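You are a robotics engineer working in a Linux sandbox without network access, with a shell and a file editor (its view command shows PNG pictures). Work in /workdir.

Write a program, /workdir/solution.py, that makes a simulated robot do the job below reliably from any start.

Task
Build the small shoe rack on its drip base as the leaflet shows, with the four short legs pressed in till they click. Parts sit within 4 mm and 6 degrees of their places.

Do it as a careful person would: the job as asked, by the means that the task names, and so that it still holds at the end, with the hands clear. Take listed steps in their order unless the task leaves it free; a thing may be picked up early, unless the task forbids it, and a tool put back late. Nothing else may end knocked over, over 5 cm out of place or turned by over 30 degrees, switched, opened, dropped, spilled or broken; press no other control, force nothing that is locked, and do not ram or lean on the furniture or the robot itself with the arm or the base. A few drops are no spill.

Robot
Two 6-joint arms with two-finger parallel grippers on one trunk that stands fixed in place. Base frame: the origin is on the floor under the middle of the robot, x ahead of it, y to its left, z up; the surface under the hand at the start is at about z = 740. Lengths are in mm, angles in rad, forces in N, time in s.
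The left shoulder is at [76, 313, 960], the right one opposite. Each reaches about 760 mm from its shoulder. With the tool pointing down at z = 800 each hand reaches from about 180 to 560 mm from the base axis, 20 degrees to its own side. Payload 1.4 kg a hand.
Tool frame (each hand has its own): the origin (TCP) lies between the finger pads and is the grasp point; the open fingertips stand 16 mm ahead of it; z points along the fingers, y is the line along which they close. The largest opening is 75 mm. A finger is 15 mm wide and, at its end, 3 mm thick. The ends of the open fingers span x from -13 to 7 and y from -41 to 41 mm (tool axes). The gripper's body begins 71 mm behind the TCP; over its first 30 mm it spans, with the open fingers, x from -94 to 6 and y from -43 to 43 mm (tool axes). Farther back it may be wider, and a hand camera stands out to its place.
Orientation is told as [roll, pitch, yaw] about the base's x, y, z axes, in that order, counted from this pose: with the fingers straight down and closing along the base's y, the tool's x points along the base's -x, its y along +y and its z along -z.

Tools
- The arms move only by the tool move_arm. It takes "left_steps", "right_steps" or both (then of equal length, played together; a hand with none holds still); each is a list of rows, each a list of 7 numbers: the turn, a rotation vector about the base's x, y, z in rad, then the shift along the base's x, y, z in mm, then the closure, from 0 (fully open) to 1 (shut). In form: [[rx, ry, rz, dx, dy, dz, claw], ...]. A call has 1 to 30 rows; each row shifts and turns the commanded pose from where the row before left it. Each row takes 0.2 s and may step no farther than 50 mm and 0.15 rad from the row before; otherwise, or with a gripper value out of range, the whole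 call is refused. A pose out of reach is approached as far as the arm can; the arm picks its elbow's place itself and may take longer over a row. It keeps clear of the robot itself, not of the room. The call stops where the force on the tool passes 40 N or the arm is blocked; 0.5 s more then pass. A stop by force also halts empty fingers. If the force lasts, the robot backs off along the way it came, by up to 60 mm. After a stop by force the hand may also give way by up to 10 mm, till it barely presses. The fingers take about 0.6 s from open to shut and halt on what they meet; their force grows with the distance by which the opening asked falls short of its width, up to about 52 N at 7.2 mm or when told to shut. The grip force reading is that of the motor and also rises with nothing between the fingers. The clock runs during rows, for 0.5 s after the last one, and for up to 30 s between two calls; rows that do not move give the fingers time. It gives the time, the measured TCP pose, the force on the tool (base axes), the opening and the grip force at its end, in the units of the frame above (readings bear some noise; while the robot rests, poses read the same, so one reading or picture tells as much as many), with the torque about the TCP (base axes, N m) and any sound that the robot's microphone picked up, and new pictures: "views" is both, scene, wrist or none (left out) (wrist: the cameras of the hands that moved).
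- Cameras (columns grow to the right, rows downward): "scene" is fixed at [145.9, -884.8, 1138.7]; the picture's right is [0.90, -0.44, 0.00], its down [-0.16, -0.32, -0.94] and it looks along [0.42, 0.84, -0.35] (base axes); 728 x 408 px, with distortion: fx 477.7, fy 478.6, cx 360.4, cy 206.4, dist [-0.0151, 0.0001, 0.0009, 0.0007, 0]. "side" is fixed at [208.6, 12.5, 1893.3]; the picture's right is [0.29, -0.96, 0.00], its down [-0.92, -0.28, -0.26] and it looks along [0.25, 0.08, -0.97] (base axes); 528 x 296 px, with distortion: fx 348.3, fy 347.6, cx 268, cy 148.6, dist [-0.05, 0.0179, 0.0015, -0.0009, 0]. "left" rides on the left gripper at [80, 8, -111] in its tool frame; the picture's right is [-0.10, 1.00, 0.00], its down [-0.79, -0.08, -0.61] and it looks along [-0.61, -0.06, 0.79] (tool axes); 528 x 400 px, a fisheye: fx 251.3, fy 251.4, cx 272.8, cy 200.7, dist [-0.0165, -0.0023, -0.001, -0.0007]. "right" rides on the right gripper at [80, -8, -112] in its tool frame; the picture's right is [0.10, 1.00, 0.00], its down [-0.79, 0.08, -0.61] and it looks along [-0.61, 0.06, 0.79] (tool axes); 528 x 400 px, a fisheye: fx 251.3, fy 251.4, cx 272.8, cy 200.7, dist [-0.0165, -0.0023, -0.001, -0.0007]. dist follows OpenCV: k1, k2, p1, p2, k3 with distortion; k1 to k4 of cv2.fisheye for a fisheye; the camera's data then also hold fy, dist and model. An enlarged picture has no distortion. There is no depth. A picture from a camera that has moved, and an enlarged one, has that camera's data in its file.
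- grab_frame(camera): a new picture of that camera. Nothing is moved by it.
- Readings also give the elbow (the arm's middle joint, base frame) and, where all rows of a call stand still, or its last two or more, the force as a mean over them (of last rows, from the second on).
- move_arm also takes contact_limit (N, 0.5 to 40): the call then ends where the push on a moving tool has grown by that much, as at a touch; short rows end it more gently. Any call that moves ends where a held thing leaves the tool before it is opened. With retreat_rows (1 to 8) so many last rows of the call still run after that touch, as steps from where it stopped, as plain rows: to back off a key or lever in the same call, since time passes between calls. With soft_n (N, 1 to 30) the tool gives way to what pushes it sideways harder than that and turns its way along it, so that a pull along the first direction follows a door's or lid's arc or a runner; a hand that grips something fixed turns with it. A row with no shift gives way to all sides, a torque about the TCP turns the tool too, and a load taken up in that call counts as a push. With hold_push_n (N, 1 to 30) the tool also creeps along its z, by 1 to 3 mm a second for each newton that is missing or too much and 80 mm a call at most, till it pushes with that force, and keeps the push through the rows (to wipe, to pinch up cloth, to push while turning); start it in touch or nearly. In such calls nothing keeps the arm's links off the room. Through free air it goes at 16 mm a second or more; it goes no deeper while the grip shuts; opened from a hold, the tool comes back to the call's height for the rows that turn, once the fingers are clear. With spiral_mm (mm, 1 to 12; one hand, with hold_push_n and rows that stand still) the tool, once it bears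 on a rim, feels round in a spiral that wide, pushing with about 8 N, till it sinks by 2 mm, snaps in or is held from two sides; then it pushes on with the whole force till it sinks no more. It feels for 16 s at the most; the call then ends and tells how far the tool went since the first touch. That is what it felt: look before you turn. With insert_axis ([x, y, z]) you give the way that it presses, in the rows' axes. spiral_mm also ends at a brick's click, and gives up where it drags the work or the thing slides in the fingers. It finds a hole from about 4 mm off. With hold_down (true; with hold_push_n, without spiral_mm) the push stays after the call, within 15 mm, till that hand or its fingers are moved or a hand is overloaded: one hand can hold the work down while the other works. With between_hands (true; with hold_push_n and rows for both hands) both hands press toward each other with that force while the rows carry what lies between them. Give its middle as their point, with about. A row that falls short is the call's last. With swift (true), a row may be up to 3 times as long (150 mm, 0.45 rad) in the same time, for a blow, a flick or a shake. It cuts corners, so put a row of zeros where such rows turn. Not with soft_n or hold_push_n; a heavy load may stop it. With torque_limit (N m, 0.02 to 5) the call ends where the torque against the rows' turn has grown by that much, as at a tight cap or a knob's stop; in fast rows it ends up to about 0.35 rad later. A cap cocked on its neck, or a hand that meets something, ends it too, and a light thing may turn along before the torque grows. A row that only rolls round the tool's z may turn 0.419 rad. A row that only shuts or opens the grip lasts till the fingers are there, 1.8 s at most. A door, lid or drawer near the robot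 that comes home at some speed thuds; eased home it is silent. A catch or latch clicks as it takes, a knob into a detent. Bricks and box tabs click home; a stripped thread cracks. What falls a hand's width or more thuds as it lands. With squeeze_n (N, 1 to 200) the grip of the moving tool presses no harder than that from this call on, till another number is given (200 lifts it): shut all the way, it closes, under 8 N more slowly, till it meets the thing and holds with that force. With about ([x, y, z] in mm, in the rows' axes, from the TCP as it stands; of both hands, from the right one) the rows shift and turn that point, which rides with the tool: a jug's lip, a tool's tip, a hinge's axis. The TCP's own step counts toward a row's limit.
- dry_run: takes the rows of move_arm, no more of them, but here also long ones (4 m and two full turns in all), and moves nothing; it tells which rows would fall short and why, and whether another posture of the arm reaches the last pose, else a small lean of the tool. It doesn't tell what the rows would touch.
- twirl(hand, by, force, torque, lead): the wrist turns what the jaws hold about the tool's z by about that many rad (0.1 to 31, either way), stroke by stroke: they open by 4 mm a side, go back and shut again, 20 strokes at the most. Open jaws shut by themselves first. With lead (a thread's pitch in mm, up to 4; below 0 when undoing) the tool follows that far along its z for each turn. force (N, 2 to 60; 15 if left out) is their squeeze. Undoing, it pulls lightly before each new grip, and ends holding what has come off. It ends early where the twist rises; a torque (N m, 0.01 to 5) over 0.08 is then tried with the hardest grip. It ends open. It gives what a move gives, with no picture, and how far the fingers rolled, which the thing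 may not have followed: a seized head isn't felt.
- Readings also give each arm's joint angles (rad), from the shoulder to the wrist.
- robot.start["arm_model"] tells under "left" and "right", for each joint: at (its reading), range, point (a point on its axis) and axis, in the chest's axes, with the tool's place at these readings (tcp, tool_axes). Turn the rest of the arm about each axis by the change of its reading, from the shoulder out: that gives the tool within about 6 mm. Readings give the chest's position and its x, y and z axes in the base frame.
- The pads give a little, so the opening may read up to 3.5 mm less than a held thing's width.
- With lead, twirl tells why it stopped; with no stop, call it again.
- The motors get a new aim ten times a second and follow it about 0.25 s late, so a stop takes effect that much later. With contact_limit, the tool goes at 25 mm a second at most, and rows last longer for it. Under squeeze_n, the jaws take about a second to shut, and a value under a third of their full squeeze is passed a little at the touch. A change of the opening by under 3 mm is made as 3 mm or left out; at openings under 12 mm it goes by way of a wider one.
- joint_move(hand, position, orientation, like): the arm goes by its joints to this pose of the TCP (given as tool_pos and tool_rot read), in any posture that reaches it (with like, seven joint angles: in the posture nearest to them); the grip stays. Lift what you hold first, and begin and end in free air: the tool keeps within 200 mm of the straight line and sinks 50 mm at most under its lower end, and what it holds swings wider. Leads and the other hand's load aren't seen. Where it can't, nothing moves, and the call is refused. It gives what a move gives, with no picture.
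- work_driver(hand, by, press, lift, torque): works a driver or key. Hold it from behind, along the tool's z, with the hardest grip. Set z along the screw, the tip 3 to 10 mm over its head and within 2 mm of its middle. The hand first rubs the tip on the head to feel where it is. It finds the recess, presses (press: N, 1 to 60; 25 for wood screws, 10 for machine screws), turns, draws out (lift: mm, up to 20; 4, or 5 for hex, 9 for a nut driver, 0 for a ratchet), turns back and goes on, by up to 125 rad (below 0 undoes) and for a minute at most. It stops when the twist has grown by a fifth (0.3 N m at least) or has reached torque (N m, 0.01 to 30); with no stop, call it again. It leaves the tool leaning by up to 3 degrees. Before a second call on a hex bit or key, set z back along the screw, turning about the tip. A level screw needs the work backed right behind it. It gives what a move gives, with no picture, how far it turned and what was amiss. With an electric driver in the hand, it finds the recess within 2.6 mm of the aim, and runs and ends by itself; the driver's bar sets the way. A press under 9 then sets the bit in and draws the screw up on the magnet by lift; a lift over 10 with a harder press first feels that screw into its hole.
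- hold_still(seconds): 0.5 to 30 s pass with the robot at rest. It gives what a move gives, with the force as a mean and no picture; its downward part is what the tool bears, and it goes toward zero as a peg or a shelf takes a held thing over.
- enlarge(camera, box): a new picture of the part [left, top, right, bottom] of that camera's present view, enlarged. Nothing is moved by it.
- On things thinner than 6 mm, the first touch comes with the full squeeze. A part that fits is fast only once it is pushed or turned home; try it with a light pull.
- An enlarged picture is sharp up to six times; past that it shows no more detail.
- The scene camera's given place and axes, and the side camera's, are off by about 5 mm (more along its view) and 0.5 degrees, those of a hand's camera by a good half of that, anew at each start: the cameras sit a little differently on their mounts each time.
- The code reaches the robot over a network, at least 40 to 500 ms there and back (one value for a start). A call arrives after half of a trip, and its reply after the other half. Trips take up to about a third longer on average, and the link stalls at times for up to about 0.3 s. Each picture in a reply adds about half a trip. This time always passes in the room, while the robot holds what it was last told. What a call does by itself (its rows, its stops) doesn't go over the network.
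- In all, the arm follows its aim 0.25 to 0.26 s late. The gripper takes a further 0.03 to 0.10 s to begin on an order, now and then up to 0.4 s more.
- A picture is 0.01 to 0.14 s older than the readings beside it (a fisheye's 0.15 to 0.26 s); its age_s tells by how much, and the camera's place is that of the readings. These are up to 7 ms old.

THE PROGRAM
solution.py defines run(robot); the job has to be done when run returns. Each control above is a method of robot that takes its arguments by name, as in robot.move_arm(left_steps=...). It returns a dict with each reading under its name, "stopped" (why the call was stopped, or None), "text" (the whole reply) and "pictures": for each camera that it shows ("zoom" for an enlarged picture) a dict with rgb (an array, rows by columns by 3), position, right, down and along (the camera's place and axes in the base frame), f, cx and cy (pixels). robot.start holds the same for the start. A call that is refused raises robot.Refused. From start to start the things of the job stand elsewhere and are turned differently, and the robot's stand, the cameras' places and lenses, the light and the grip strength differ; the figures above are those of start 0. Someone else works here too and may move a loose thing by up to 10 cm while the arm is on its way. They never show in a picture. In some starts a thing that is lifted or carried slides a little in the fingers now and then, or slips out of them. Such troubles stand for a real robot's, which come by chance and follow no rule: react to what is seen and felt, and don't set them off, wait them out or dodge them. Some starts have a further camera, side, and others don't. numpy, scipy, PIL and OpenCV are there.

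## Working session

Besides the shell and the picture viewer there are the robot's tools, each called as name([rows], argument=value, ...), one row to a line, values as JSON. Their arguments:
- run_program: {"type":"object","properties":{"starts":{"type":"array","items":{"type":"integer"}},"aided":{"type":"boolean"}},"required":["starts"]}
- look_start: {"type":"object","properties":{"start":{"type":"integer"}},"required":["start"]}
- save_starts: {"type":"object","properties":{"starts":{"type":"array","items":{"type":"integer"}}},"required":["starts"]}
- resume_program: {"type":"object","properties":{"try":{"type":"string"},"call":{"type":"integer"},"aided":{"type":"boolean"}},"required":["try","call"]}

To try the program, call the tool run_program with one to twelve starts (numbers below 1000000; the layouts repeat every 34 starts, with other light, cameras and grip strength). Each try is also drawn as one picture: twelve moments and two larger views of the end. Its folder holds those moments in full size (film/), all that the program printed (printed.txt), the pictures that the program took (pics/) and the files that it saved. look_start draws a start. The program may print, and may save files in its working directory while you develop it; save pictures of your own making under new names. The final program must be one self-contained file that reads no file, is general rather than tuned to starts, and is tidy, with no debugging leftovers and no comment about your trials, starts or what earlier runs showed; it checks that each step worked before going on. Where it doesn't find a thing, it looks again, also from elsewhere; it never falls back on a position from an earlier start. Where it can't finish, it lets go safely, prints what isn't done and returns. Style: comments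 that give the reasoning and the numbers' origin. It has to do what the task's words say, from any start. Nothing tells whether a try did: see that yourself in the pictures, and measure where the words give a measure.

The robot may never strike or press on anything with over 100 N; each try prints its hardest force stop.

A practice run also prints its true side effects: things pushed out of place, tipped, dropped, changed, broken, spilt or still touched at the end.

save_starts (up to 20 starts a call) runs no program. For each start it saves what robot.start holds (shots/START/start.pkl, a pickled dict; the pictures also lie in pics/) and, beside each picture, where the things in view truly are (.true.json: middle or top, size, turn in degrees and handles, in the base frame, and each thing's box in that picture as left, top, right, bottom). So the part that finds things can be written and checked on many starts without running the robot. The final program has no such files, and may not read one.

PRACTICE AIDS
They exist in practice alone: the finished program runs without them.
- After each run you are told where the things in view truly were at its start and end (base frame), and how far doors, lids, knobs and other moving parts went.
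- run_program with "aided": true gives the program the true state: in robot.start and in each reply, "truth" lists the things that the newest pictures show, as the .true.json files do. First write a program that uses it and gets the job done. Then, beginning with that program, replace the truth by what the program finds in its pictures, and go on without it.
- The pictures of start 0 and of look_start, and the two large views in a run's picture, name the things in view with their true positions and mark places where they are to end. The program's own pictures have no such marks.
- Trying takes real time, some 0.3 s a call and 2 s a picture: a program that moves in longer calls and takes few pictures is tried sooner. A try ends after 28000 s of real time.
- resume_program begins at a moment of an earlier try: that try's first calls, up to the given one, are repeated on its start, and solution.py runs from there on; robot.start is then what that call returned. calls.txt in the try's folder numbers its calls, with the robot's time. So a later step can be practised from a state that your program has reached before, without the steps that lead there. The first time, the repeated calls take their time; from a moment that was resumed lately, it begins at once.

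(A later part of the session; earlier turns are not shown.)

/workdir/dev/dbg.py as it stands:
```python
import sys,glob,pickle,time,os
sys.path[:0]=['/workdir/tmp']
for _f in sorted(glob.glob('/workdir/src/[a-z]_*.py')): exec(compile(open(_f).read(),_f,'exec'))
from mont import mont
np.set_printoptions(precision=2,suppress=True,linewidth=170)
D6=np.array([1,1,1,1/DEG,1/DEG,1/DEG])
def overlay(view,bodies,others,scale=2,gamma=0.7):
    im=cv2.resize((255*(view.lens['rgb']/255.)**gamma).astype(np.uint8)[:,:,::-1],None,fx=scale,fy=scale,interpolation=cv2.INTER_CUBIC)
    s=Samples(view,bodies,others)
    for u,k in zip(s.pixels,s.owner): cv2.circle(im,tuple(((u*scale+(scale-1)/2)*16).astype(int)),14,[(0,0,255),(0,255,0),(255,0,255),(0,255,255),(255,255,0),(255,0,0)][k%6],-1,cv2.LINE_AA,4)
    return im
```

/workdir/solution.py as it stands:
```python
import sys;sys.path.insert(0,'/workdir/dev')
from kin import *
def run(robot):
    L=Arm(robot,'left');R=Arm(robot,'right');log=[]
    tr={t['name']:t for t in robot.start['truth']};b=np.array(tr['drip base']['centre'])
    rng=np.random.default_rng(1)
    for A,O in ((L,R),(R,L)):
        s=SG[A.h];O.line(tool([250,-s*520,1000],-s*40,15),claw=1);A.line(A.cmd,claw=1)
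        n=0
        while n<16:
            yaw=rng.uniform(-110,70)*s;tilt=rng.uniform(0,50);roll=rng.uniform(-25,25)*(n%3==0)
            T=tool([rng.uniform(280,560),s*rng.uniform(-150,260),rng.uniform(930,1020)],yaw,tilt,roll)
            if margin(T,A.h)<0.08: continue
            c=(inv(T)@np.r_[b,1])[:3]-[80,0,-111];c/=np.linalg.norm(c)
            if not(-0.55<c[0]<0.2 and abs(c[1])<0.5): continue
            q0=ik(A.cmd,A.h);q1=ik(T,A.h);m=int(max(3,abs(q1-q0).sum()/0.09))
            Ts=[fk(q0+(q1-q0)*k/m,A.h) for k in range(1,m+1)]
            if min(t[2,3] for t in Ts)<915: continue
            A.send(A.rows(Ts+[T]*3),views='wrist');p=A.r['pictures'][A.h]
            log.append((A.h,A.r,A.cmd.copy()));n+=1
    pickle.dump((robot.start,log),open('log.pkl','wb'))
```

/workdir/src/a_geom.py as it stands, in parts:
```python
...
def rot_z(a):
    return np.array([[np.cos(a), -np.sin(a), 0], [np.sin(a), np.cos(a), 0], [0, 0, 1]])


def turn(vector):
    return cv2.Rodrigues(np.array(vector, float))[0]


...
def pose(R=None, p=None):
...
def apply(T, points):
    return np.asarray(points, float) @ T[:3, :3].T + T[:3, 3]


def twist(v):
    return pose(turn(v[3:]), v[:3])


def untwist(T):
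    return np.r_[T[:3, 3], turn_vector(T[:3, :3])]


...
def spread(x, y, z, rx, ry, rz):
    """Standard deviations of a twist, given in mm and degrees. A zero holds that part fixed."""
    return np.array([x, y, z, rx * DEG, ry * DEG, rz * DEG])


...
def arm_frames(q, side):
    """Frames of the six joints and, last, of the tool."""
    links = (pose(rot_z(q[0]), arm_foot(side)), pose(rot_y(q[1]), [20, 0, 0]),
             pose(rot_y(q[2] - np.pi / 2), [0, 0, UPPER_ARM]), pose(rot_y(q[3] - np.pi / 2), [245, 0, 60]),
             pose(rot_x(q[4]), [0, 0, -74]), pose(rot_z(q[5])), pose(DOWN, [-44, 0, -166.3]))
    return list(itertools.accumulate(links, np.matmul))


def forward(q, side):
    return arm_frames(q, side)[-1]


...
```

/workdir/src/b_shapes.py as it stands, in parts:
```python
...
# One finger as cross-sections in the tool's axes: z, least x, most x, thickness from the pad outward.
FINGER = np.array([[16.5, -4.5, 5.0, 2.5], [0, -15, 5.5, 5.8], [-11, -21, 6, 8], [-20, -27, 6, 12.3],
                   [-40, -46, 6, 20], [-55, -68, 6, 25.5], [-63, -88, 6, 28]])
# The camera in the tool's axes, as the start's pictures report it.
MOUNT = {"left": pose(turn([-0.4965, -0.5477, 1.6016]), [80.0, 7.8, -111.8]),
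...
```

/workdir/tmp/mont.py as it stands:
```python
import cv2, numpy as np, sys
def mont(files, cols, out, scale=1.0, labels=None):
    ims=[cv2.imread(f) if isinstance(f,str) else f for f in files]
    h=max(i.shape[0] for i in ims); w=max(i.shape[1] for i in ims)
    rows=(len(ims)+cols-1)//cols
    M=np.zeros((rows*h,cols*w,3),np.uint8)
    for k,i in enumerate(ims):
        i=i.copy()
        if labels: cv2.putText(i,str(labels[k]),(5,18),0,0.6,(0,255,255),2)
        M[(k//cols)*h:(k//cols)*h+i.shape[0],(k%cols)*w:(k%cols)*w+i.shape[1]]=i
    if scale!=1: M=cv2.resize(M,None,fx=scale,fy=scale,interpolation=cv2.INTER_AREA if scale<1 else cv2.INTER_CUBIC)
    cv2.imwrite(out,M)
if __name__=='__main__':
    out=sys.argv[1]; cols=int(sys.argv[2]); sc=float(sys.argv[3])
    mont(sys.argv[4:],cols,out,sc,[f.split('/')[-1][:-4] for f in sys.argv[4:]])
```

```bash
cd /workdir/dev; python3 - <<'E'
s=open('../src/b_shapes.py').read()
a=s.index("FINGER = np.array");b=s.index("# The camera in the tool")
s=s[:a]+"""FINGER = np.array([[16.5, -1.8, 5.2, 3.45], [0, -17.5, 5.5, 6.2], [-11, -24.1, 6, 7.7], [-20, -29.7, 6, 11.35],
                   [-40, -43.4, 6, 19.7], [-55, -68, 6, 25.5], [-63, -88, 6, 28]])
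"""+s[b:]
open('../src/b_shapes.py','w').write(s)
E
python3 t5.py
```

```text
l [-1.37 -2.51 -1.88 -2.03  0.07 -1.64] 0.76 0.3 [-0.78  0.33  1.29  1.22  0.08 -0.47]
l [-1.67 -1.28 -0.43 -1.46  1.61 -0.97] 0.75 0.3 [-0.56  0.04  1.68  1.26 -0.42 -1.19]
l [-1.72 -3.52 -0.84 -1.11 -1.15 -1.78] 0.8 0.3 [-0.58  0.66  0.84  1.43  0.1   0.5 ]
l [ 1.87 -2.92 -4.49 -1.83 -0.57 -1.78] 0.7 0.3 [-0.32  0.61  1.1   1.14  0.11 -1.01]
l [ 0.77 -2.69  1.26  0.53 -2.12 -1.67] 0.78 0.3 [-0.75  0.53  1.26  1.36  0.07  1.44]
l [ 0.88 -3.76  0.73 -0.07 -1.87 -1.82] 0.8 0.4 [-0.95  0.54  1.16  1.38  0.13  1.21]
l [ 0.18 -3.34 -0.5  -0.94 -1.7  -1.58] 0.81 0.3 [-0.41  0.43  1.35  1.23 -0.    0.68]
l [-0.71 -3.6  -3.15 -0.94 -1.54 -1.83] 0.76 0.2 [-0.82  0.2   1.78  0.59  0.46  0.6 ]
l [ 0.96 -3.63 -0.17 -0.35 -1.81 -1.83] 0.79 0.3 [-0.84  0.96  0.55  1.42  0.4   1.05]
l [ 0.39 -5.18 -2.58 -0.79 -1.82 -1.99] 0.79 0.3 [-0.87  0.36  1.32  1.1   0.47  0.83]
l [ 3.85 -0.8  -2.42 -1.21 -0.24 -1.22] 0.67 0.3 [-0.31  0.02  2.02  0.54 -0.67 -0.77]
l [ 0.32  0.97 -3.19 -1.08 -0.33 -1.19] 0.77 0.4 [-0.1   0.14  1.79  0.84 -0.26 -0.58]
l [ 7.42 -0.71  0.59 -1.4  -1.84 -0.38] 0.56 0.2 [-0.54  0.36  1.54  0.68 -0.54 -0.22]
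l [-1.77 -1.83 -0.83 -1.82  1.13 -1.16] 0.75 0.3 [-0.4   0.31  1.45  1.31 -0.19 -1.11]
l [ 6.8  -5.7  -2.23 -1.42 -0.03 -0.97] 0.68 0.2 [-0.31  0.77  0.83  1.34 -0.81 -1.28]
l [-1.34 -2.64 -1.31 -2.07 -0.07 -1.67] 0.72 0.3 [-0.56  0.74  1.03  1.22  0.14 -0.46]
r [ 3.86 -0.3   1.24  0.5   0.38 -0.22] 0.73 0.3 [0.6  0.47 1.25 1.01 0.24 0.4 ]
r [ 1.06 -3.44 -0.08  0.34  1.22 -0.71] 0.73 0.3 [0.82 0.4  1.29 0.98 0.13 0.22]
r [ 2.48  2.89  1.3   0.46  0.08 -0.42] 0.63 0.3 [0.62 0.72 0.82 1.43 0.13 0.66]
r [ 1.8   2.12  0.74 -0.12  0.63 -0.57] 0.68 0.3 [0.41 0.61 1.24 0.69 0.33 0.66]
r [ 3.86  0.14 -0.16  0.36  0.39 -0.19] 0.67 0.3 [0.51 0.61 1.22 1.03 0.32 0.8 ]
r [ 3.03 -1.3   1.75  0.39  0.84 -0.3 ] 0.68 0.3 [0.69 0.92 0.64 1.23 0.24 0.57]
r [ 0.33 -4.08  2.8   0.64 -0.25 -0.38] 0.76 0.4 [ 0.8   0.44  1.31  1.11 -0.07 -0.87]
r [ 1.6  -0.13  0.96  0.44  0.23 -0.61] 0.76 0.3 [0.64 0.14 1.86 0.85 0.   0.01]
r [ 3.79 -1.73  2.05  0.89  0.5  -0.28] 0.72 0.3 [0.9  0.45 1.31 1.04 0.06 0.18]
r [ 0.57 -1.12  0.76 -0.38  0.44 -0.34] 0.72 0.3 [0.14 0.07 2.   0.45 0.3  0.24]
r [ 3.19  0.82 -0.11  0.12  0.26  0.04] 0.67 0.3 [0.48 0.56 1.23 1.19 0.31 1.07]
r [ 2.61 -1.46  0.4   0.32 -0.02 -0.88] 0.79 0.3 [ 0.66 -0.36  2.32  0.44 -0.33 -0.34]
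r [ 0.35 -1.29  1.35  0.15  0.15 -1.08] 0.76 0.2 [ 0.65 -0.13  1.96  0.7  -0.32 -0.76]
r [ 1.18  0.15  0.57 -0.45 -0.02 -0.08] 0.67 0.3 [0.12 0.77 0.89 1.26 0.44 1.1 ]
r [ 2.07 -1.6   0.5   0.25  0.21 -0.27] 0.73 0.4 [0.48 0.22 1.58 1.08 0.08 0.27]
r [ 3.69  0.41  0.51  0.15  0.25 -0.04] 0.65 0.3 [0.49 0.4  1.33 1.21 0.31 0.96]
8 [0.76 0.75 0.8  0.7  0.78 0.8  0.81 0.76 0.79 0.79 0.67 0.77 0.56 0.75 0.68 0.72 0.73 0.73 0.63 0.68 0.67 0.68 0.76 0.76 0.72 0.72 0.67 0.79 0.76 0.67 0.73 0.65]
18 [0.76 0.78 0.74 0.67 0.75 0.63 0.8  0.73 0.78 0.65 0.76 0.69 0.67 0.64 0.73 0.76 0.76 0.73 0.72 0.74 0.73 0.72 0.76 0.75 0.74 0.73 0.7  0.75 0.74 0.74 0.69 0.7 ]
25 [0.74 0.76 0.8  0.8  0.69 0.79 0.78 0.76 0.76 0.79 0.68 0.73 0.63 0.74 0.64 0.76 0.78 0.78 0.75 0.75 0.78 0.76 0.81 0.83 0.81 0.78 0.72 0.82 0.78 0.79 0.77 0.74]
```

View /workdir/tmp/a.png

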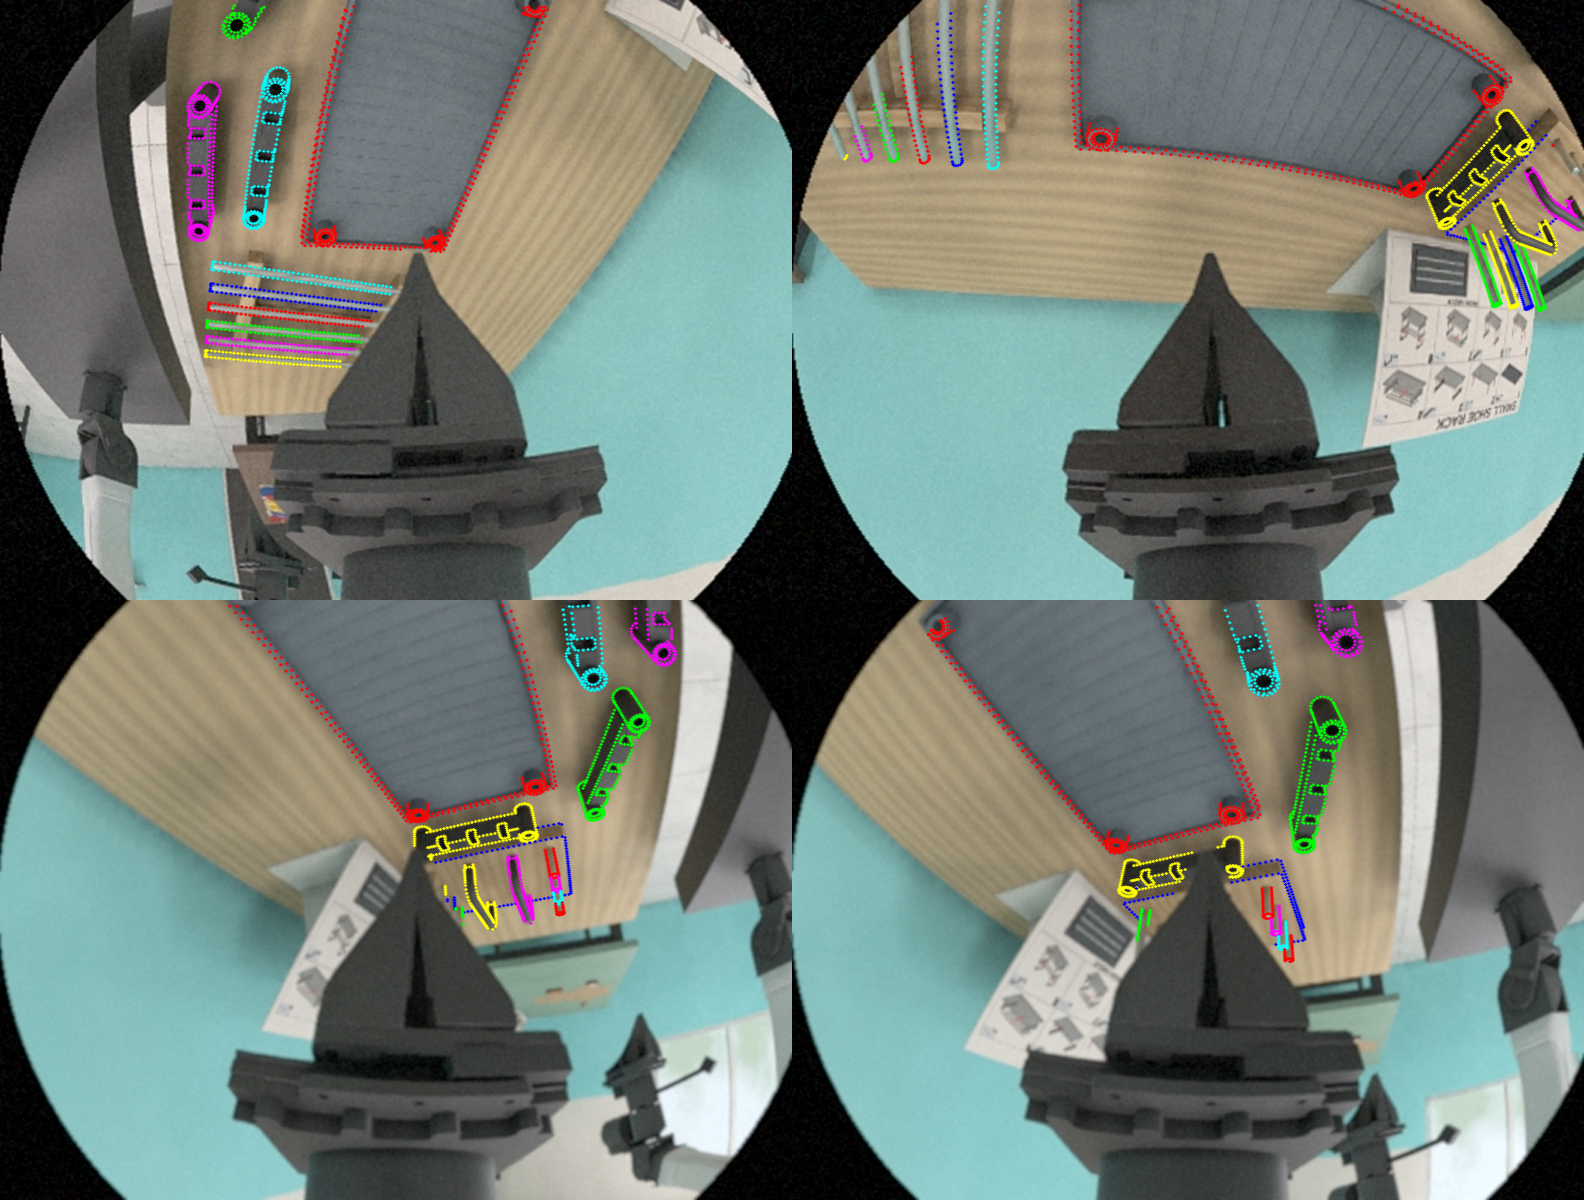

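```bash
cd /workdir/dev; cat > t6.py <<'E'
from dbg import *
out=pickle.load(open('/workdir/tmp/cal.pkl','rb'))
AX=[2,1,1,1,0,2]
def torques(q,h):
    F=arm_frames(q,h);m=[(1,[0,0,132],1.2),(2,[150,0,50],1.0),(3,[0,0,-50],.45),(4,[0,0,-30],.35),(5,[0,0,-90],.6)]
    return np.array([sum(np.cross(apply(F[i],c)-F[j][:3,3],[0,0,-w*9.81e-3])@F[j][:3,AX[j]] for i,c,w in m if i>=j) for j in range(6)])
def model(x,q,qc,h,kind):
    k=0;dq=np.zeros(6);pre=np.eye(4);post=np.eye(4);W=np.zeros(6);L=np.zeros(6)
    def take(n):
        nonlocal k;k+=n;return x[k-n:k]
    if 'o' in kind: dq+=take(6)*2*DEG
    if 'g' in kind: dq+=take(6)*torques(q,h)*np.array([.2,.2,.2,.6,.6,.6])*DEG
    if 'b' in kind: dq+=take(6)*np.tanh((qc-q)/.003)*.3*DEG
    if 's' in kind: dq+=take(6)*np.tanh(torques(q,h)/.05)*.3*DEG
    if 'k' in kind: dq+=take(6)*(q-[0,.4,1.3,1,0,0])*1*DEG
    if 'w' in kind: W=take(6)*spread(4,4,4,2,2,2)
    if 'a' in kind: L=take(6)*spread(4,4,4,2,2,2)
    if 't' in kind: post=twist(take(6)*spread(2,2,2,1,1,1))
    T=forward(q+dq,h);Ra=rot_z(q[0]);W=W+np.r_[Ra@L[:3],Ra@L[3:]]
    return pose(turn(W[3:])@T[:3,:3],T[:3,3]+W[:3])@post
for kind in ('w','a','o','ot','wt','owt','ogt','ogwt','ogbwt','ogswt','ogkwt','ogkwat'):
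  rs=[];xs=[]
  for s in out:
    for h in SIDE:
        D=[r for r in out[s] if r[0]==h and r[3]>.64]
        Ws=[]
        for r in D:
            sg=spread(6,6,6,3,3,3);Cov=np.linalg.inv(r[5])*np.outer(sg,sg)*4+np.diag(spread(.5,.5,.5,.1,.1,.1)**2);Ws.append(np.linalg.cholesky(np.linalg.inv(Cov)).T)
        n=6*len(kind)
        def E(x,D): return np.array([untwist(inv(r[2])@model(x,r[1],r[4],h,kind)) for r in D])
        x0=np.zeros(n);E0=E(x0,D);J=np.stack([(E(x0+1e-3*e,D)-E0)/1e-3 for e in np.eye(n)],2);Ws=np.array(Ws)
        A=Ws@J;b=(Ws@E0[...,None])[...,0];loo=[]
        for i in range(len(D)):
            m=np.arange(len(D))!=i;Ai=A[m].reshape(-1,n);x=-np.linalg.solve(Ai.T@Ai+np.eye(n),Ai.T@b[m].ravel());loo.append(E0[i]+J[i]@x)
        rs.append(np.array(loo)*D6);xs.append(x)
  print(kind,np.sqrt((np.concatenate(rs)**2).mean(0)))
  if kind in('ogt',): print(np.array(xs))
E
python3 t6.py
```

```text
w [2.11 2.53 2.08 0.83 0.92 0.49]
a [2.05 2.37 2.08 0.67 0.7  0.41]
o [2.37 2.03 1.69 0.52 0.5  0.19]
ot [1.89 2.2  1.69 0.51 0.44 0.2 ]
wt [2.28 2.14 2.02 0.66 0.62 0.38]
owt [1.54 1.45 1.31 0.31 0.35 0.16]
ogt [1.74 1.95 1.44 0.47 0.45 0.21]
[[-0.21 -0.1   1.45 -0.65  0.63  0.83 -0.    0.09 -2.09  0.56 -0.61 -0.    0.53 -0.34 -1.9  -0.22 -0.37 -0.29]
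 [-0.11 -0.08 -0.45  0.19 -0.02  0.27 -0.    0.25  0.76  0.1   0.27 -0.   -0.15 -0.07  0.16  0.07 -0.09 -0.11]
 [-0.2   0.99  0.12  0.41  1.28  0.79 -0.   -0.46 -0.95  0.5  -1.5  -0.    0.05  0.39 -1.84  0.33 -0.55 -0.54]
 [-0.37 -0.84  0.9  -0.31  0.96  0.36 -0.    0.57 -0.64  0.76  0.63 -0.   -0.06  0.27  0.65  0.11  0.09 -0.28]
 [ 0.34  2.26 -1.71  2.15  0.93  0.49 -0.   -0.81  0.41  0.67 -2.17 -0.   -1.3   0.19 -0.57  0.06 -0.36 -0.32]
 [-0.33 -0.76  0.39 -0.34  0.56 -1.22 -0.    0.57  0.06  0.28 -0.03 -0.    0.39 -0.08 -0.    0.23 -0.3   0.64]]
ogwt [1.49 1.43 1.25 0.32 0.36 0.17]
ogbwt [1.39 1.36 1.37 0.31 0.37 0.15]
ogswt [1.49 1.4  1.25 0.33 0.36 0.17]
ogkwt [1.47 1.44 1.32 0.32 0.36 0.17]
ogkwat [1.39 1.42 1.35 0.31 0.32 0.15]
```

```bash
cd /workdir && ls -la . src dev tmp runs | head -120 && wc -l src/*.py dev/*.py solution.py
```

```text
.:
total 40
drwxr-xr-x  9 agent agent 4096 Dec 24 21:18 .
drwxr-xr-x 22 root  root  4096 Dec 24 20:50 ..
drwxr-xr-x  3 agent agent 4096 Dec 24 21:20 dev
drwxr-xr-x  2 agent agent 4096 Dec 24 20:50 pics
drwxr-xr-x  9 agent agent 4096 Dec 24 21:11 runs
drwxr-xr-x 36 agent agent 4096 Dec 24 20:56 shots
-rw-r--r--  1 agent agent 1154 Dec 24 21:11 solution.py
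drwxr-xr-x  2 agent agent 4096 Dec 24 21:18 src
drwxr-xr-x  3 agent agent 4096 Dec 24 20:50 start0
drwxr-xr-x  2 agent agent 4096 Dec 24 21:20 tmp

dev:
total 64
drwxr-xr-x 3 agent agent 4096 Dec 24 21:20 .
drwxr-xr-x 9 agent agent 4096 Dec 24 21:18 ..
drwxr-xr-x 2 agent agent 4096 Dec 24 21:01 __pycache__
-rw-r--r-- 1 agent agent  707 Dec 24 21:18 dbg.py
-rw-r--r-- 1 agent agent 4951 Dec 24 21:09 eng.py
-rw-r--r-- 1 agent agent 4301 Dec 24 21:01 kin.py
-rw-r--r-- 1 agent agent 5527 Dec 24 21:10 shp.py
-rw-r--r-- 1 agent agent 1951 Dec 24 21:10 t1.py
-rw-r--r-- 1 agent agent 2992 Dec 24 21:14 t2.py
-rw-r--r-- 1 agent agent 1075 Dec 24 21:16 t3.py
-rw-r--r-- 1 agent agent 1813 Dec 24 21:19 t4.py
-rw-r--r-- 1 agent agent 2388 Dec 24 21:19 t5.py
-rw-r--r-- 1 agent agent 2088 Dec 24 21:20 t6.py

runs:
total 36
drwxr-xr-x 9 agent agent 4096 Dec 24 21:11 .
drwxr-xr-x 9 agent agent 4096 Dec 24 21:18 ..
drwxr-xr-x 4 agent agent 4096 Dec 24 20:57 003_start7
drwxr-xr-x 4 agent agent 4096 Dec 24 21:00 004_start0
drwxr-xr-x 4 agent agent 4096 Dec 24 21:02 005_start0
drwxr-xr-x 4 agent agent 4096 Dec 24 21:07 006_start0
drwxr-xr-x 4 agent agent 4096 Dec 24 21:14 007_start18
drwxr-xr-x 4 agent agent 4096 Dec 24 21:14 007_start25
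drwxr-xr-x 4 agent agent 4096 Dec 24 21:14 007_start8

src:
total 40
drwxr-xr-x 2 agent agent  4096 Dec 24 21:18 .
drwxr-xr-x 9 agent agent  4096 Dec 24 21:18 ..
-rw-r--r-- 1 agent agent  5123 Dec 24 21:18 a_geom.py
-rw-r--r-- 1 agent agent 11420 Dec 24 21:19 b_shapes.py
-rw-r--r-- 1 agent agent 11747 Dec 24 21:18 c_vision.py

tmp:
total 6392
drwxr-xr-x 2 agent agent    4096 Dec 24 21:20 .
drwxr-xr-x 9 agent agent    4096 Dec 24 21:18 ..
-rw-r--r-- 1 agent agent 2694144 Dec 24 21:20 a.png
-rw-r--r-- 1 agent agent 3731233 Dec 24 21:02 b.png
-rw-r--r-- 1 agent agent   64057 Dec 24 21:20 cal.pkl
-rw-r--r-- 1 agent agent    1061 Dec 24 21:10 g.pkl
-rw-r--r-- 1 agent agent    1058 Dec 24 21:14 g2.pkl
-rw-r--r-- 1 agent agent     799 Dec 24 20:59 kin0.py
-rw-r--r-- 1 agent agent   27911 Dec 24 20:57 layouts.txt
-rw-r--r-- 1 agent agent     810 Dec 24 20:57 mont.py
  151 src/a_geom.py
  225 src/b_shapes.py
  234 src/c_vision.py
   11 dev/dbg.py
   90 dev/eng.py
   95 dev/kin.py
   96 dev/shp.py
   23 dev/t1.py
   41 dev/t2.py
   17 dev/t3.py
   30 dev/t4.py
   37 dev/t5.py
   37 dev/t6.py
   21 solution.py
 1108 total
```

```bash
cd /workdir && cat src/a_geom.py src/b_shapes.py
```

```text
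import itertools
import cv2
import numpy as np
from scipy.optimize import least_squares
from scipy.spatial.transform import Rotation

# ------------------------------------------------------------------------------------------------
# Poses: 4 x 4 matrices, in mm and rad. A twist is a small change: [shift, turn] in a thing's axes.
# ------------------------------------------------------------------------------------------------
DEG = np.pi / 180
EX, EY, EZ = np.eye(3)
DOWN = np.diag([-1.0, 1.0, -1.0])  # the tool's axes with the fingers straight down
TABLE = 740.0                      # height of the table top, from the robot's description


def rot_x(a):
    return np.array([[1, 0, 0], [0, np.cos(a), -np.sin(a)], [0, np.sin(a), np.cos(a)]])


def rot_y(a):
    return np.array([[np.cos(a), 0, np.sin(a)], [0, 1, 0], [-np.sin(a), 0, np.cos(a)]])


def rot_z(a):
    return np.array([[np.cos(a), -np.sin(a), 0], [np.sin(a), np.cos(a), 0], [0, 0, 1]])


def turn(vector):
    return cv2.Rodrigues(np.array(vector, float))[0]


def turn_vector(R):
    return Rotation.from_matrix(R).as_rotvec()


def pose(R=None, p=None):
    T = np.eye(4)
    if R is not None:
        T[:3, :3] = R
    if p is not None:
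        T[:3, 3] = p
    return T


def shift(x, y, z):
    return pose(p=[x, y, z])


def on_table(x, y, yaw):
    return pose(rot_z(yaw), [x, y, TABLE])


def inv(T):
    return pose(T[:3, :3].T, -T[:3, :3].T @ T[:3, 3])


def apply(T, points):
    return np.asarray(points, float) @ T[:3, :3].T + T[:3, 3]


def twist(v):
    return pose(turn(v[3:]), v[:3])


def untwist(T):
    return np.r_[T[:3, 3], turn_vector(T[:3, :3])]


def norm(v):
    return np.linalg.norm(v, axis=-1)


def unit(v):
    v = np.asarray(v, float)
    return v / (norm(v)[..., None] + 1e-12)


def yaw_of(T):
    return np.arctan2(T[1, 0], T[0, 0])


def wrap(a, period=2 * np.pi):
    return (a + period / 2) % period - period / 2


def spread(x, y, z, rx, ry, rz):
    """Standard deviations of a twist, given in mm and degrees. A zero holds that part fixed."""
    return np.array([x, y, z, rx * DEG, ry * DEG, rz * DEG])


def aim(yaw, tilt, roll=0.0):
    """Tool axes: the fingers lean by tilt toward the heading yaw, and by roll across it."""
    return rot_z(yaw) @ rot_y(-tilt) @ rot_x(roll) @ DOWN


# ------------------------------------------------------------------------------------------------
# The arm. Link lengths and ranges are those of robot.start["arm_model"]. Joint order here: yaw,
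# shoulder, elbow, wrist pitch, wrist yaw, roll, with the same signs on both arms.
# ------------------------------------------------------------------------------------------------
SIDE = {"left": 1, "right": -1}
UPPER_ARM, FOREARM, FOREARM_RISE = 264.0, np.hypot(245, 60), np.arctan2(60, 245)
JOINT_LOW = np.array([-2.58, -1.536, FOREARM_RISE + 0.25, -1.536, -1.536, -2.059])  # elbow kept bent
JOINT_HIGH = np.array([2.58, 2.059, 3.054, 1.536, 1.536, 2.059])


def arm_foot(side):
    return np.array([60.0, 300.0 * SIDE[side], 960.0])


def arm_frames(q, side):
    """Frames of the six joints and, last, of the tool."""
    links = (pose(rot_z(q[0]), arm_foot(side)), pose(rot_y(q[1]), [20, 0, 0]),
             pose(rot_y(q[2] - np.pi / 2), [0, 0, UPPER_ARM]), pose(rot_y(q[3] - np.pi / 2), [245, 0, 60]),
             pose(rot_x(q[4]), [0, 0, -74]), pose(rot_z(q[5])), pose(DOWN, [-44, 0, -166.3]))
    return list(itertools.accumulate(links, np.matmul))


def forward(q, side):
    return arm_frames(q, side)[-1]


def inverse(T, side):
    """Joint angles for one tool pose or a stack of them. Out of reach, the elbow comes out straight."""
    x, z = T[..., :3, 0], T[..., :3, 2]
    wrist = T[..., :3, 3] - 166.3 * z - 44 * x - arm_foot(side)
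    yaw = np.arctan2(wrist[..., 1], wrist[..., 0])
    c, s = np.cos(yaw), np.sin(yaw)
    z_out, z_across = c * z[..., 0] + s * z[..., 1], c * z[..., 1] - s * z[..., 0]
    x_out, x_across = c * x[..., 0] + s * x[..., 1], c * x[..., 1] - s * x[..., 0]
    wrist_yaw = np.arcsin(np.clip(z_across, -1, 1))
    pitch = np.arctan2(-z_out, -z[..., 2])
    cp, sp = np.cos(pitch), np.sin(pitch)
    roll = np.arctan2(-np.cos(wrist_yaw) * x_across - np.sin(wrist_yaw) * (sp * x_out + cp * x[..., 2]),
                      sp * x[..., 2] - cp * x_out)
    out, up = np.hypot(wrist[..., 0], wrist[..., 1]) - 20 + 74 * sp, wrist[..., 2] + 74 * cp
    bend = np.arccos(np.clip((out**2 + up**2 - UPPER_ARM**2 - FOREARM**2) / (2 * UPPER_ARM * FOREARM), -1, 1))
    shoulder = np.arctan2(out, up) - np.arctan2(FOREARM * np.sin(bend), UPPER_ARM + FOREARM * np.cos(bend))
    elbow = bend + FOREARM_RISE
    return np.stack([yaw, shoulder, elbow, pitch + np.pi - shoulder - elbow, wrist_yaw, roll], -1)


def joint_room(T, side):
    """How far (rad) the tightest joint is from its end; below zero the pose is out of reach."""
    q = inverse(T, side)
    return np.minimum(q - JOINT_LOW, JOINT_HIGH - q).min(-1)


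def read_pose(reply, side):
    roll, pitch, yaw = reply[side + "_tool_rot"]
    return pose(rot_z(yaw) @ rot_y(pitch) @ rot_x(roll) @ DOWN, reply[side + "_tool_pos"])


# ------------------------------------------------------------------------------------------------
# Shapes. Overall sizes are the parts' stated ones; the details were measured in enlarged pictures.
# ------------------------------------------------------------------------------------------------
SOCKET_X, SOCKET_Y = 155.0, 70.0   # sockets of the base, from its middle; bars and handles span 2 x 70
BOSS_TOP = 28.0
LEG, POST, PEG_R = 60.0, 130.0, 6.0
BAR_HEIGHT, POCKET_FLOOR, POCKET_PITCH = 44.0, 24.0, 40.0
ROD, ROD_R, ROD_PITCH = 317.0, 5.0, 38.0
HOOP_TOP, HOOP_R, HOOP_BEND, HOOP_PEG = 67.0, 7.3, 20.0, 24.0
HOLDER_TOP, HOLDER_FLOOR = 22.0, 6.0
HOLDER_ROWS = {"leg": -90.0, "post": 90.0, "handle": (-35.0, 30.0)}


class Shape:
    """A thing as sample points on its edges (to fit pictures) and as solids (to hide and to hit).

    A sample holds: place, direction of the edge, radius (0 for a sharp edge; else the place lies on
    the axis of a tube and the sign picks one of its two outlines), length in mm, weight.
    """

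    def __init__(self):
        self.edges, self.tubes, self.boxes = np.zeros((0, 9)), np.zeros((0, 7)), np.zeros((0, 2, 3))

    def _add(self, places, directions, radius, length, weight):
        n = len(places)
        rows = np.c_[places, np.broadcast_to(directions, (n, 3)), np.tile([radius, length, weight], (n, 1))]
        self.edges = np.r_[self.edges, rows]

    def line(self, a, b, n, weight=1.0, radius=0.0):
        a, b = np.array(a, float), np.array(b, float)
        self._add(a + np.outer((np.arange(n) + 0.5) / n, b - a), unit(b - a), radius, norm(b - a) / n, weight)

    def ring(self, middle, radius, n, weight=1.0, axes=(EX, EY)):
        t = np.arange(n) * 2 * np.pi / n
        self._add(np.array(middle) + radius * np.c_[np.cos(t), np.sin(t)] @ axes,
                  np.c_[-np.sin(t), np.cos(t)] @ axes, 0, 2 * np.pi * radius / n, weight)

    def tube(self, a, b, radius, n, weight=1.0, short=0.0):
        """The solid ends `short` before b, so that it doesn't hide the mouth of a socket there."""
        for sign in (1, -1):
            self.line(a, b, n, weight, sign * radius)
        self.tubes = np.r_[self.tubes, [np.r_[a, b - short * unit(np.subtract(b, a)), radius]]]

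    def box(self, a, b):
        self.boxes = np.r_[self.boxes, [[np.minimum(a, b), np.maximum(a, b)]]]

    def finish(self):
        ends = self.tubes[:, :6].reshape(-1, 2, 3)
        pad = self.tubes[:, None, 6:] * np.sqrt(1 - unit(ends[:, 1:] - ends[:, :1]) ** 2)
        corners = np.r_[ends - pad, ends + pad, self.boxes].reshape(-1, 3)
        self.low, self.high = corners.min(0), corners.max(0)
        return self

    def outline(self, eye):
        """The samples' places as seen from eye: a tube's outline depends on the line of sight."""
        place, along, radius = self.edges[:, :3], self.edges[:, 3:6], self.edges[:, 6:7]
        out = eye - place
        out -= along * (out * along).sum(1, keepdims=True)
        sine = np.minimum(abs(radius) / (norm(out)[:, None] + 1e-9), 1)
        out = unit(out)
        return place + abs(radius) * sine * out + radius * np.sqrt(1 - sine**2) * np.cross(along, out)

    def hides(self, eye, points, skin=0.3):
        """Which points lie behind the solids, shrunk by skin so that they don't hide their own edges."""
        hidden = np.zeros(len(points), bool)
        reach, rays = norm(points - eye) - 0.8, unit(points - eye) + 1e-9
        a, b = (self.low - eye) / rays, (self.high - eye) / rays
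        near = np.maximum(np.minimum(a, b).max(1), 0) < np.minimum(np.maximum(a, b).min(1), reach)
        reach, rays = reach[near, None], rays[near]
        a, b = (self.boxes[:, 0] + skin - eye) / rays[:, None], (self.boxes[:, 1] - skin - eye) / rays[:, None]
        hit = (np.maximum(np.minimum(a, b).max(2), 0) < np.minimum(np.maximum(a, b).min(2), reach)).any(1)
        axis, start = self.tubes[:, 3:6] - self.tubes[:, :3], eye - self.tubes[:, :3]
        length, axis = norm(axis), unit(axis)
        height, slope = (start * axis).sum(1), rays @ axis.T
        A, B = 1 - slope**2 + 1e-9, rays @ start.T - height * slope
        root = B * B - A * ((start**2).sum(1) - height**2 - (self.tubes[:, 6] - skin) ** 2)
        root = np.sqrt(np.maximum(root, 0))
        a, b = (skin - height) / slope, (length - skin - height) / slope
        enter, leave = np.maximum((-B - root) / A, np.minimum(a, b)), np.minimum((root - B) / A, np.maximum(a, b))
        hidden[near] = hit | (np.maximum(enter, 0) < np.minimum(leave, reach)).any(1)
        return hidden

    def distance(self, points):
        """Distance of each point from the solids; below zero inside."""
        q = np.maximum(self.boxes[:, 0] - points[:, None], points[:, None] - self.boxes[:, 1])
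        to_boxes = norm(np.maximum(q, 0)) + np.minimum(q.max(2), 0)
        axis, start = self.tubes[:, 3:6] - self.tubes[:, :3], points[:, None] - self.tubes[:, :3]
        length, height = norm(axis), (start * unit(axis)).sum(2)
        out = np.sqrt(np.maximum((start**2).sum(2) - height**2, 0)) - self.tubes[:, 6]
        over = np.maximum(-height, height - length)
        to_tubes = np.hypot(np.maximum(out, 0), np.maximum(over, 0)) + np.minimum(np.maximum(out, over), 0)
        return np.c_[to_boxes, to_tubes].min(1)


def base_shape(rim=14.0, wall=5.0, floor=8.0, inset=0.4, boss=12.0, hole=6.3, cone=7.9, sink=1.2):
    """Origin under the middle, x along the long side."""
    s, X, Y = Shape(), 180 - inset, 95 - inset
    s.box([-X, -Y, 0], [X, Y, floor])
    for k in (-1, 1):
        s.box([-X, k * Y, 0], [X, k * (Y - wall), rim - 1])
        s.box([k * X, -Y, 0], [k * (X - wall), Y, rim - 1])
        for d, z, weight in ((0, inset, 1), (0, rim, 1), (wall, rim, 0.3)):
            s.line([d - X, k * (Y - d), z], [X - d, k * (Y - d), z], 44, weight)
            s.line([k * (X - d), d - Y, z], [k * (X - d), Y - d, z], 26, weight)
        for y in (-SOCKET_Y, SOCKET_Y):
            x = k * SOCKET_X
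            s.tube([x, y, floor], [x, y, BOSS_TOP], boss, 5, 0.6, short=3)
            s.ring([x, y, BOSS_TOP], boss, 20, 0.8)
            s.ring([x, y, BOSS_TOP], cone, 14, 0.3)
            s.ring([x, y, BOSS_TOP - sink], hole, 14)
    return s.finish()


def bar_shape(tube=11.0, half=11.0, end=62.0, under=12.3, teeth=36.5, wall_top=35.0, wall=-5.7, gap=5.4,
              hole=6.6, sink=2.8, cone=9.3):
    """Origin under the middle, y along the bar; the three pockets open toward +x."""
    s, floor = Shape(), POCKET_FLOOR
    for y in (-SOCKET_Y, SOCKET_Y):
        s.tube([0, y, 0], [0, y, BAR_HEIGHT], tube, 12, short=4)
        s.ring([0, y, 0], tube, 20)
        s.ring([0, y, BAR_HEIGHT], tube, 20)
        s.ring([0, y, BAR_HEIGHT], cone, 14, 0.2)
        s.ring([0, y, BAR_HEIGHT - sink], hole, 14, 0.8)
    s.box([-half, -end, under], [half, end, floor])
    s.box([-half, -end, floor], [wall, end, wall_top])
    for x, z in ((half, under), (-half, under), (-half, wall_top)):
        s.line([x, -end, z], [x, end, z], 26)
    sides = [-end]
    for y in (-POCKET_PITCH, 0, POCKET_PITCH):
        sides += [y - gap, y + gap]
        for x, z in ((half, floor), (wall, wall_top)):
            s.line([x, y - gap, z], [x, y + gap, z], 3, 0.6)
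        for k in (-gap, gap):
            s.line([half, y + k, floor], [half, y + k, teeth - 2], 3, 0.5)
            s.line([half, y + k, teeth - 2], [wall, y + k, teeth - 2], 4, 0.5)
    sides.append(end)
    for a, b in zip(sides[::2], sides[1::2]):  # the teeth between the pockets, with 2 mm chamfers
        s.box([wall, a, floor], [half, b, teeth - 2])
        s.box([wall, a + 2, floor], [half, b - 2, teeth])
        s.line([half, a + 2, teeth], [half, b - 2, teeth], 5)
    return s.finish()


def peg_shape(length):
    """A leg or a post: origin at the lower end, z along it. Its ends have 1 mm chamfers."""
    s = Shape()
    s.tube([0, 0, 0.5], [0, 0, length - 0.5], PEG_R, int(length / 3))
    for z in (0.5, length - 0.5):
        s.ring([0, 0, z], PEG_R - 0.1, 16)
    return s.finish()


def rod_shape():
    """Origin in the middle, y along it."""
    s = Shape()
    s.tube([0, -ROD / 2, 0], [0, ROD / 2, 0], ROD_R, 50)
    for k in (-1, 1):
        s.ring([0, k * (ROD / 2 - 0.4), 0], ROD_R - 0.1, 12, axes=(EX, EZ))
    return s.finish()


def handle_shape():
    """Origin midway between the lower ends of its two pegs, y along the grip."""
    s, t = Shape(), np.linspace(0, np.pi / 2, 7)
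    for k in (-1, 1):
        y = k * SOCKET_Y
        s.tube([0, y, 0.5], [0, y, HOOP_PEG], PEG_R, 8)
        s.ring([0, y, 0.5], PEG_R - 0.1, 14)
        s.ring([0, y, HOOP_PEG], HOOP_R, 10, 0.3)
        s.tube([0, y, HOOP_PEG], [0, y, HOOP_TOP - HOOP_BEND], HOOP_R, 7)
        bend = np.c_[0 * t, y - k * HOOP_BEND * (1 - np.cos(t)), HOOP_TOP - HOOP_BEND * (1 - np.sin(t))]
        for a, b in zip(bend, bend[1:]):
            s.tube(a, b, HOOP_R, 1)
    s.tube([0, HOOP_BEND - SOCKET_Y, HOOP_TOP], [0, SOCKET_Y - HOOP_BEND, HOOP_TOP], HOOP_R, 24)
    return s.finish()


def holder_shape(X=115.0, Y=95.0):
    """The wooden block with legs, handles and posts. Origin under the middle, +x toward the posts."""
    s = Shape()
    s.box([-X, -Y, 0], [X, Y, HOLDER_TOP])
    for k in (-1, 1):
        for z, weight in ((0, 0.4), (HOLDER_TOP, 0.8)):
            s.line([-X, k * Y, z], [X, k * Y, z], 30, weight)
            s.line([k * X, -Y, z], [k * X, Y, z], 26, weight)
    return s.finish()


# One finger as cross-sections in the tool's axes: z, least x, most x, thickness from the pad outward.
FINGER = np.array([[16.5, -1.8, 5.2, 3.45], [0, -17.5, 5.5, 6.2], [-11, -24.1, 6, 7.7], [-20, -29.7, 6, 11.35],
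                   [-40, -43.4, 6, 19.7], [-55, -68, 6, 25.5], [-63, -88, 6, 28]])
# The camera in the tool's axes, as the start's pictures report it.
MOUNT = {"left": pose(turn([-0.4965, -0.5477, 1.6016]), [80.0, 7.8, -111.8]),
         "right": pose(turn([-0.5336, -0.4839, 1.4154]), [80.0, -7.8, -111.8])}


def finger_sections(z):
    return [np.interp(-z, -FINGER[:, 0], FINGER[:, k]) for k in (1, 2, 3)]


class HandShape(Shape):
    """The gripper at a given opening, in the tool's axes. Its edges are the fingers' outlines."""

    def __init__(self, opening, table=FINGER):
        super().__init__()
        self.half = opening / 2
        for k in (-1, 1):
            z, back, front, thick = table[:5].T
            outer, inner = np.c_[front, k * (self.half + thick), z], np.c_[back, k * self.half + 0 * z, z]
            for chain in (outer, inner):
                for a, b in zip(chain, chain[1:]):
                    self.line(a, b, int(norm(b - a) / 2))
            self.line(outer[0], outer[0] * [1, 0, 1] + [0, k * self.half, 0], 4, 3)

    def hides(self, eye, points, skin=1.5):
        """Rays are tried against the cross-sections, grown by skin, and against the body behind them."""
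        z = np.r_[np.arange(17.5, -62, -3.5), -64, -72, -82, -94, -104]
        back, front, thick = finger_sections(z)
        share = (z - eye[2]) / (points[:, 2:] - eye[2] + 1e-9)
        x, y = eye[0] + share * (points[:, :1] - eye[0]), abs(eye[1] + share * (points[:, 1:2] - eye[1]))
        finger = (x > back - skin) & (y > self.half - skin) & (y < self.half + thick + skin)
        body = (z < -63) & (x > -96) & (y < max(self.half + 30, 48))
        return ((finger | body) & (x < front + skin) & (share > 0) & (share < 1)).any(1)
```

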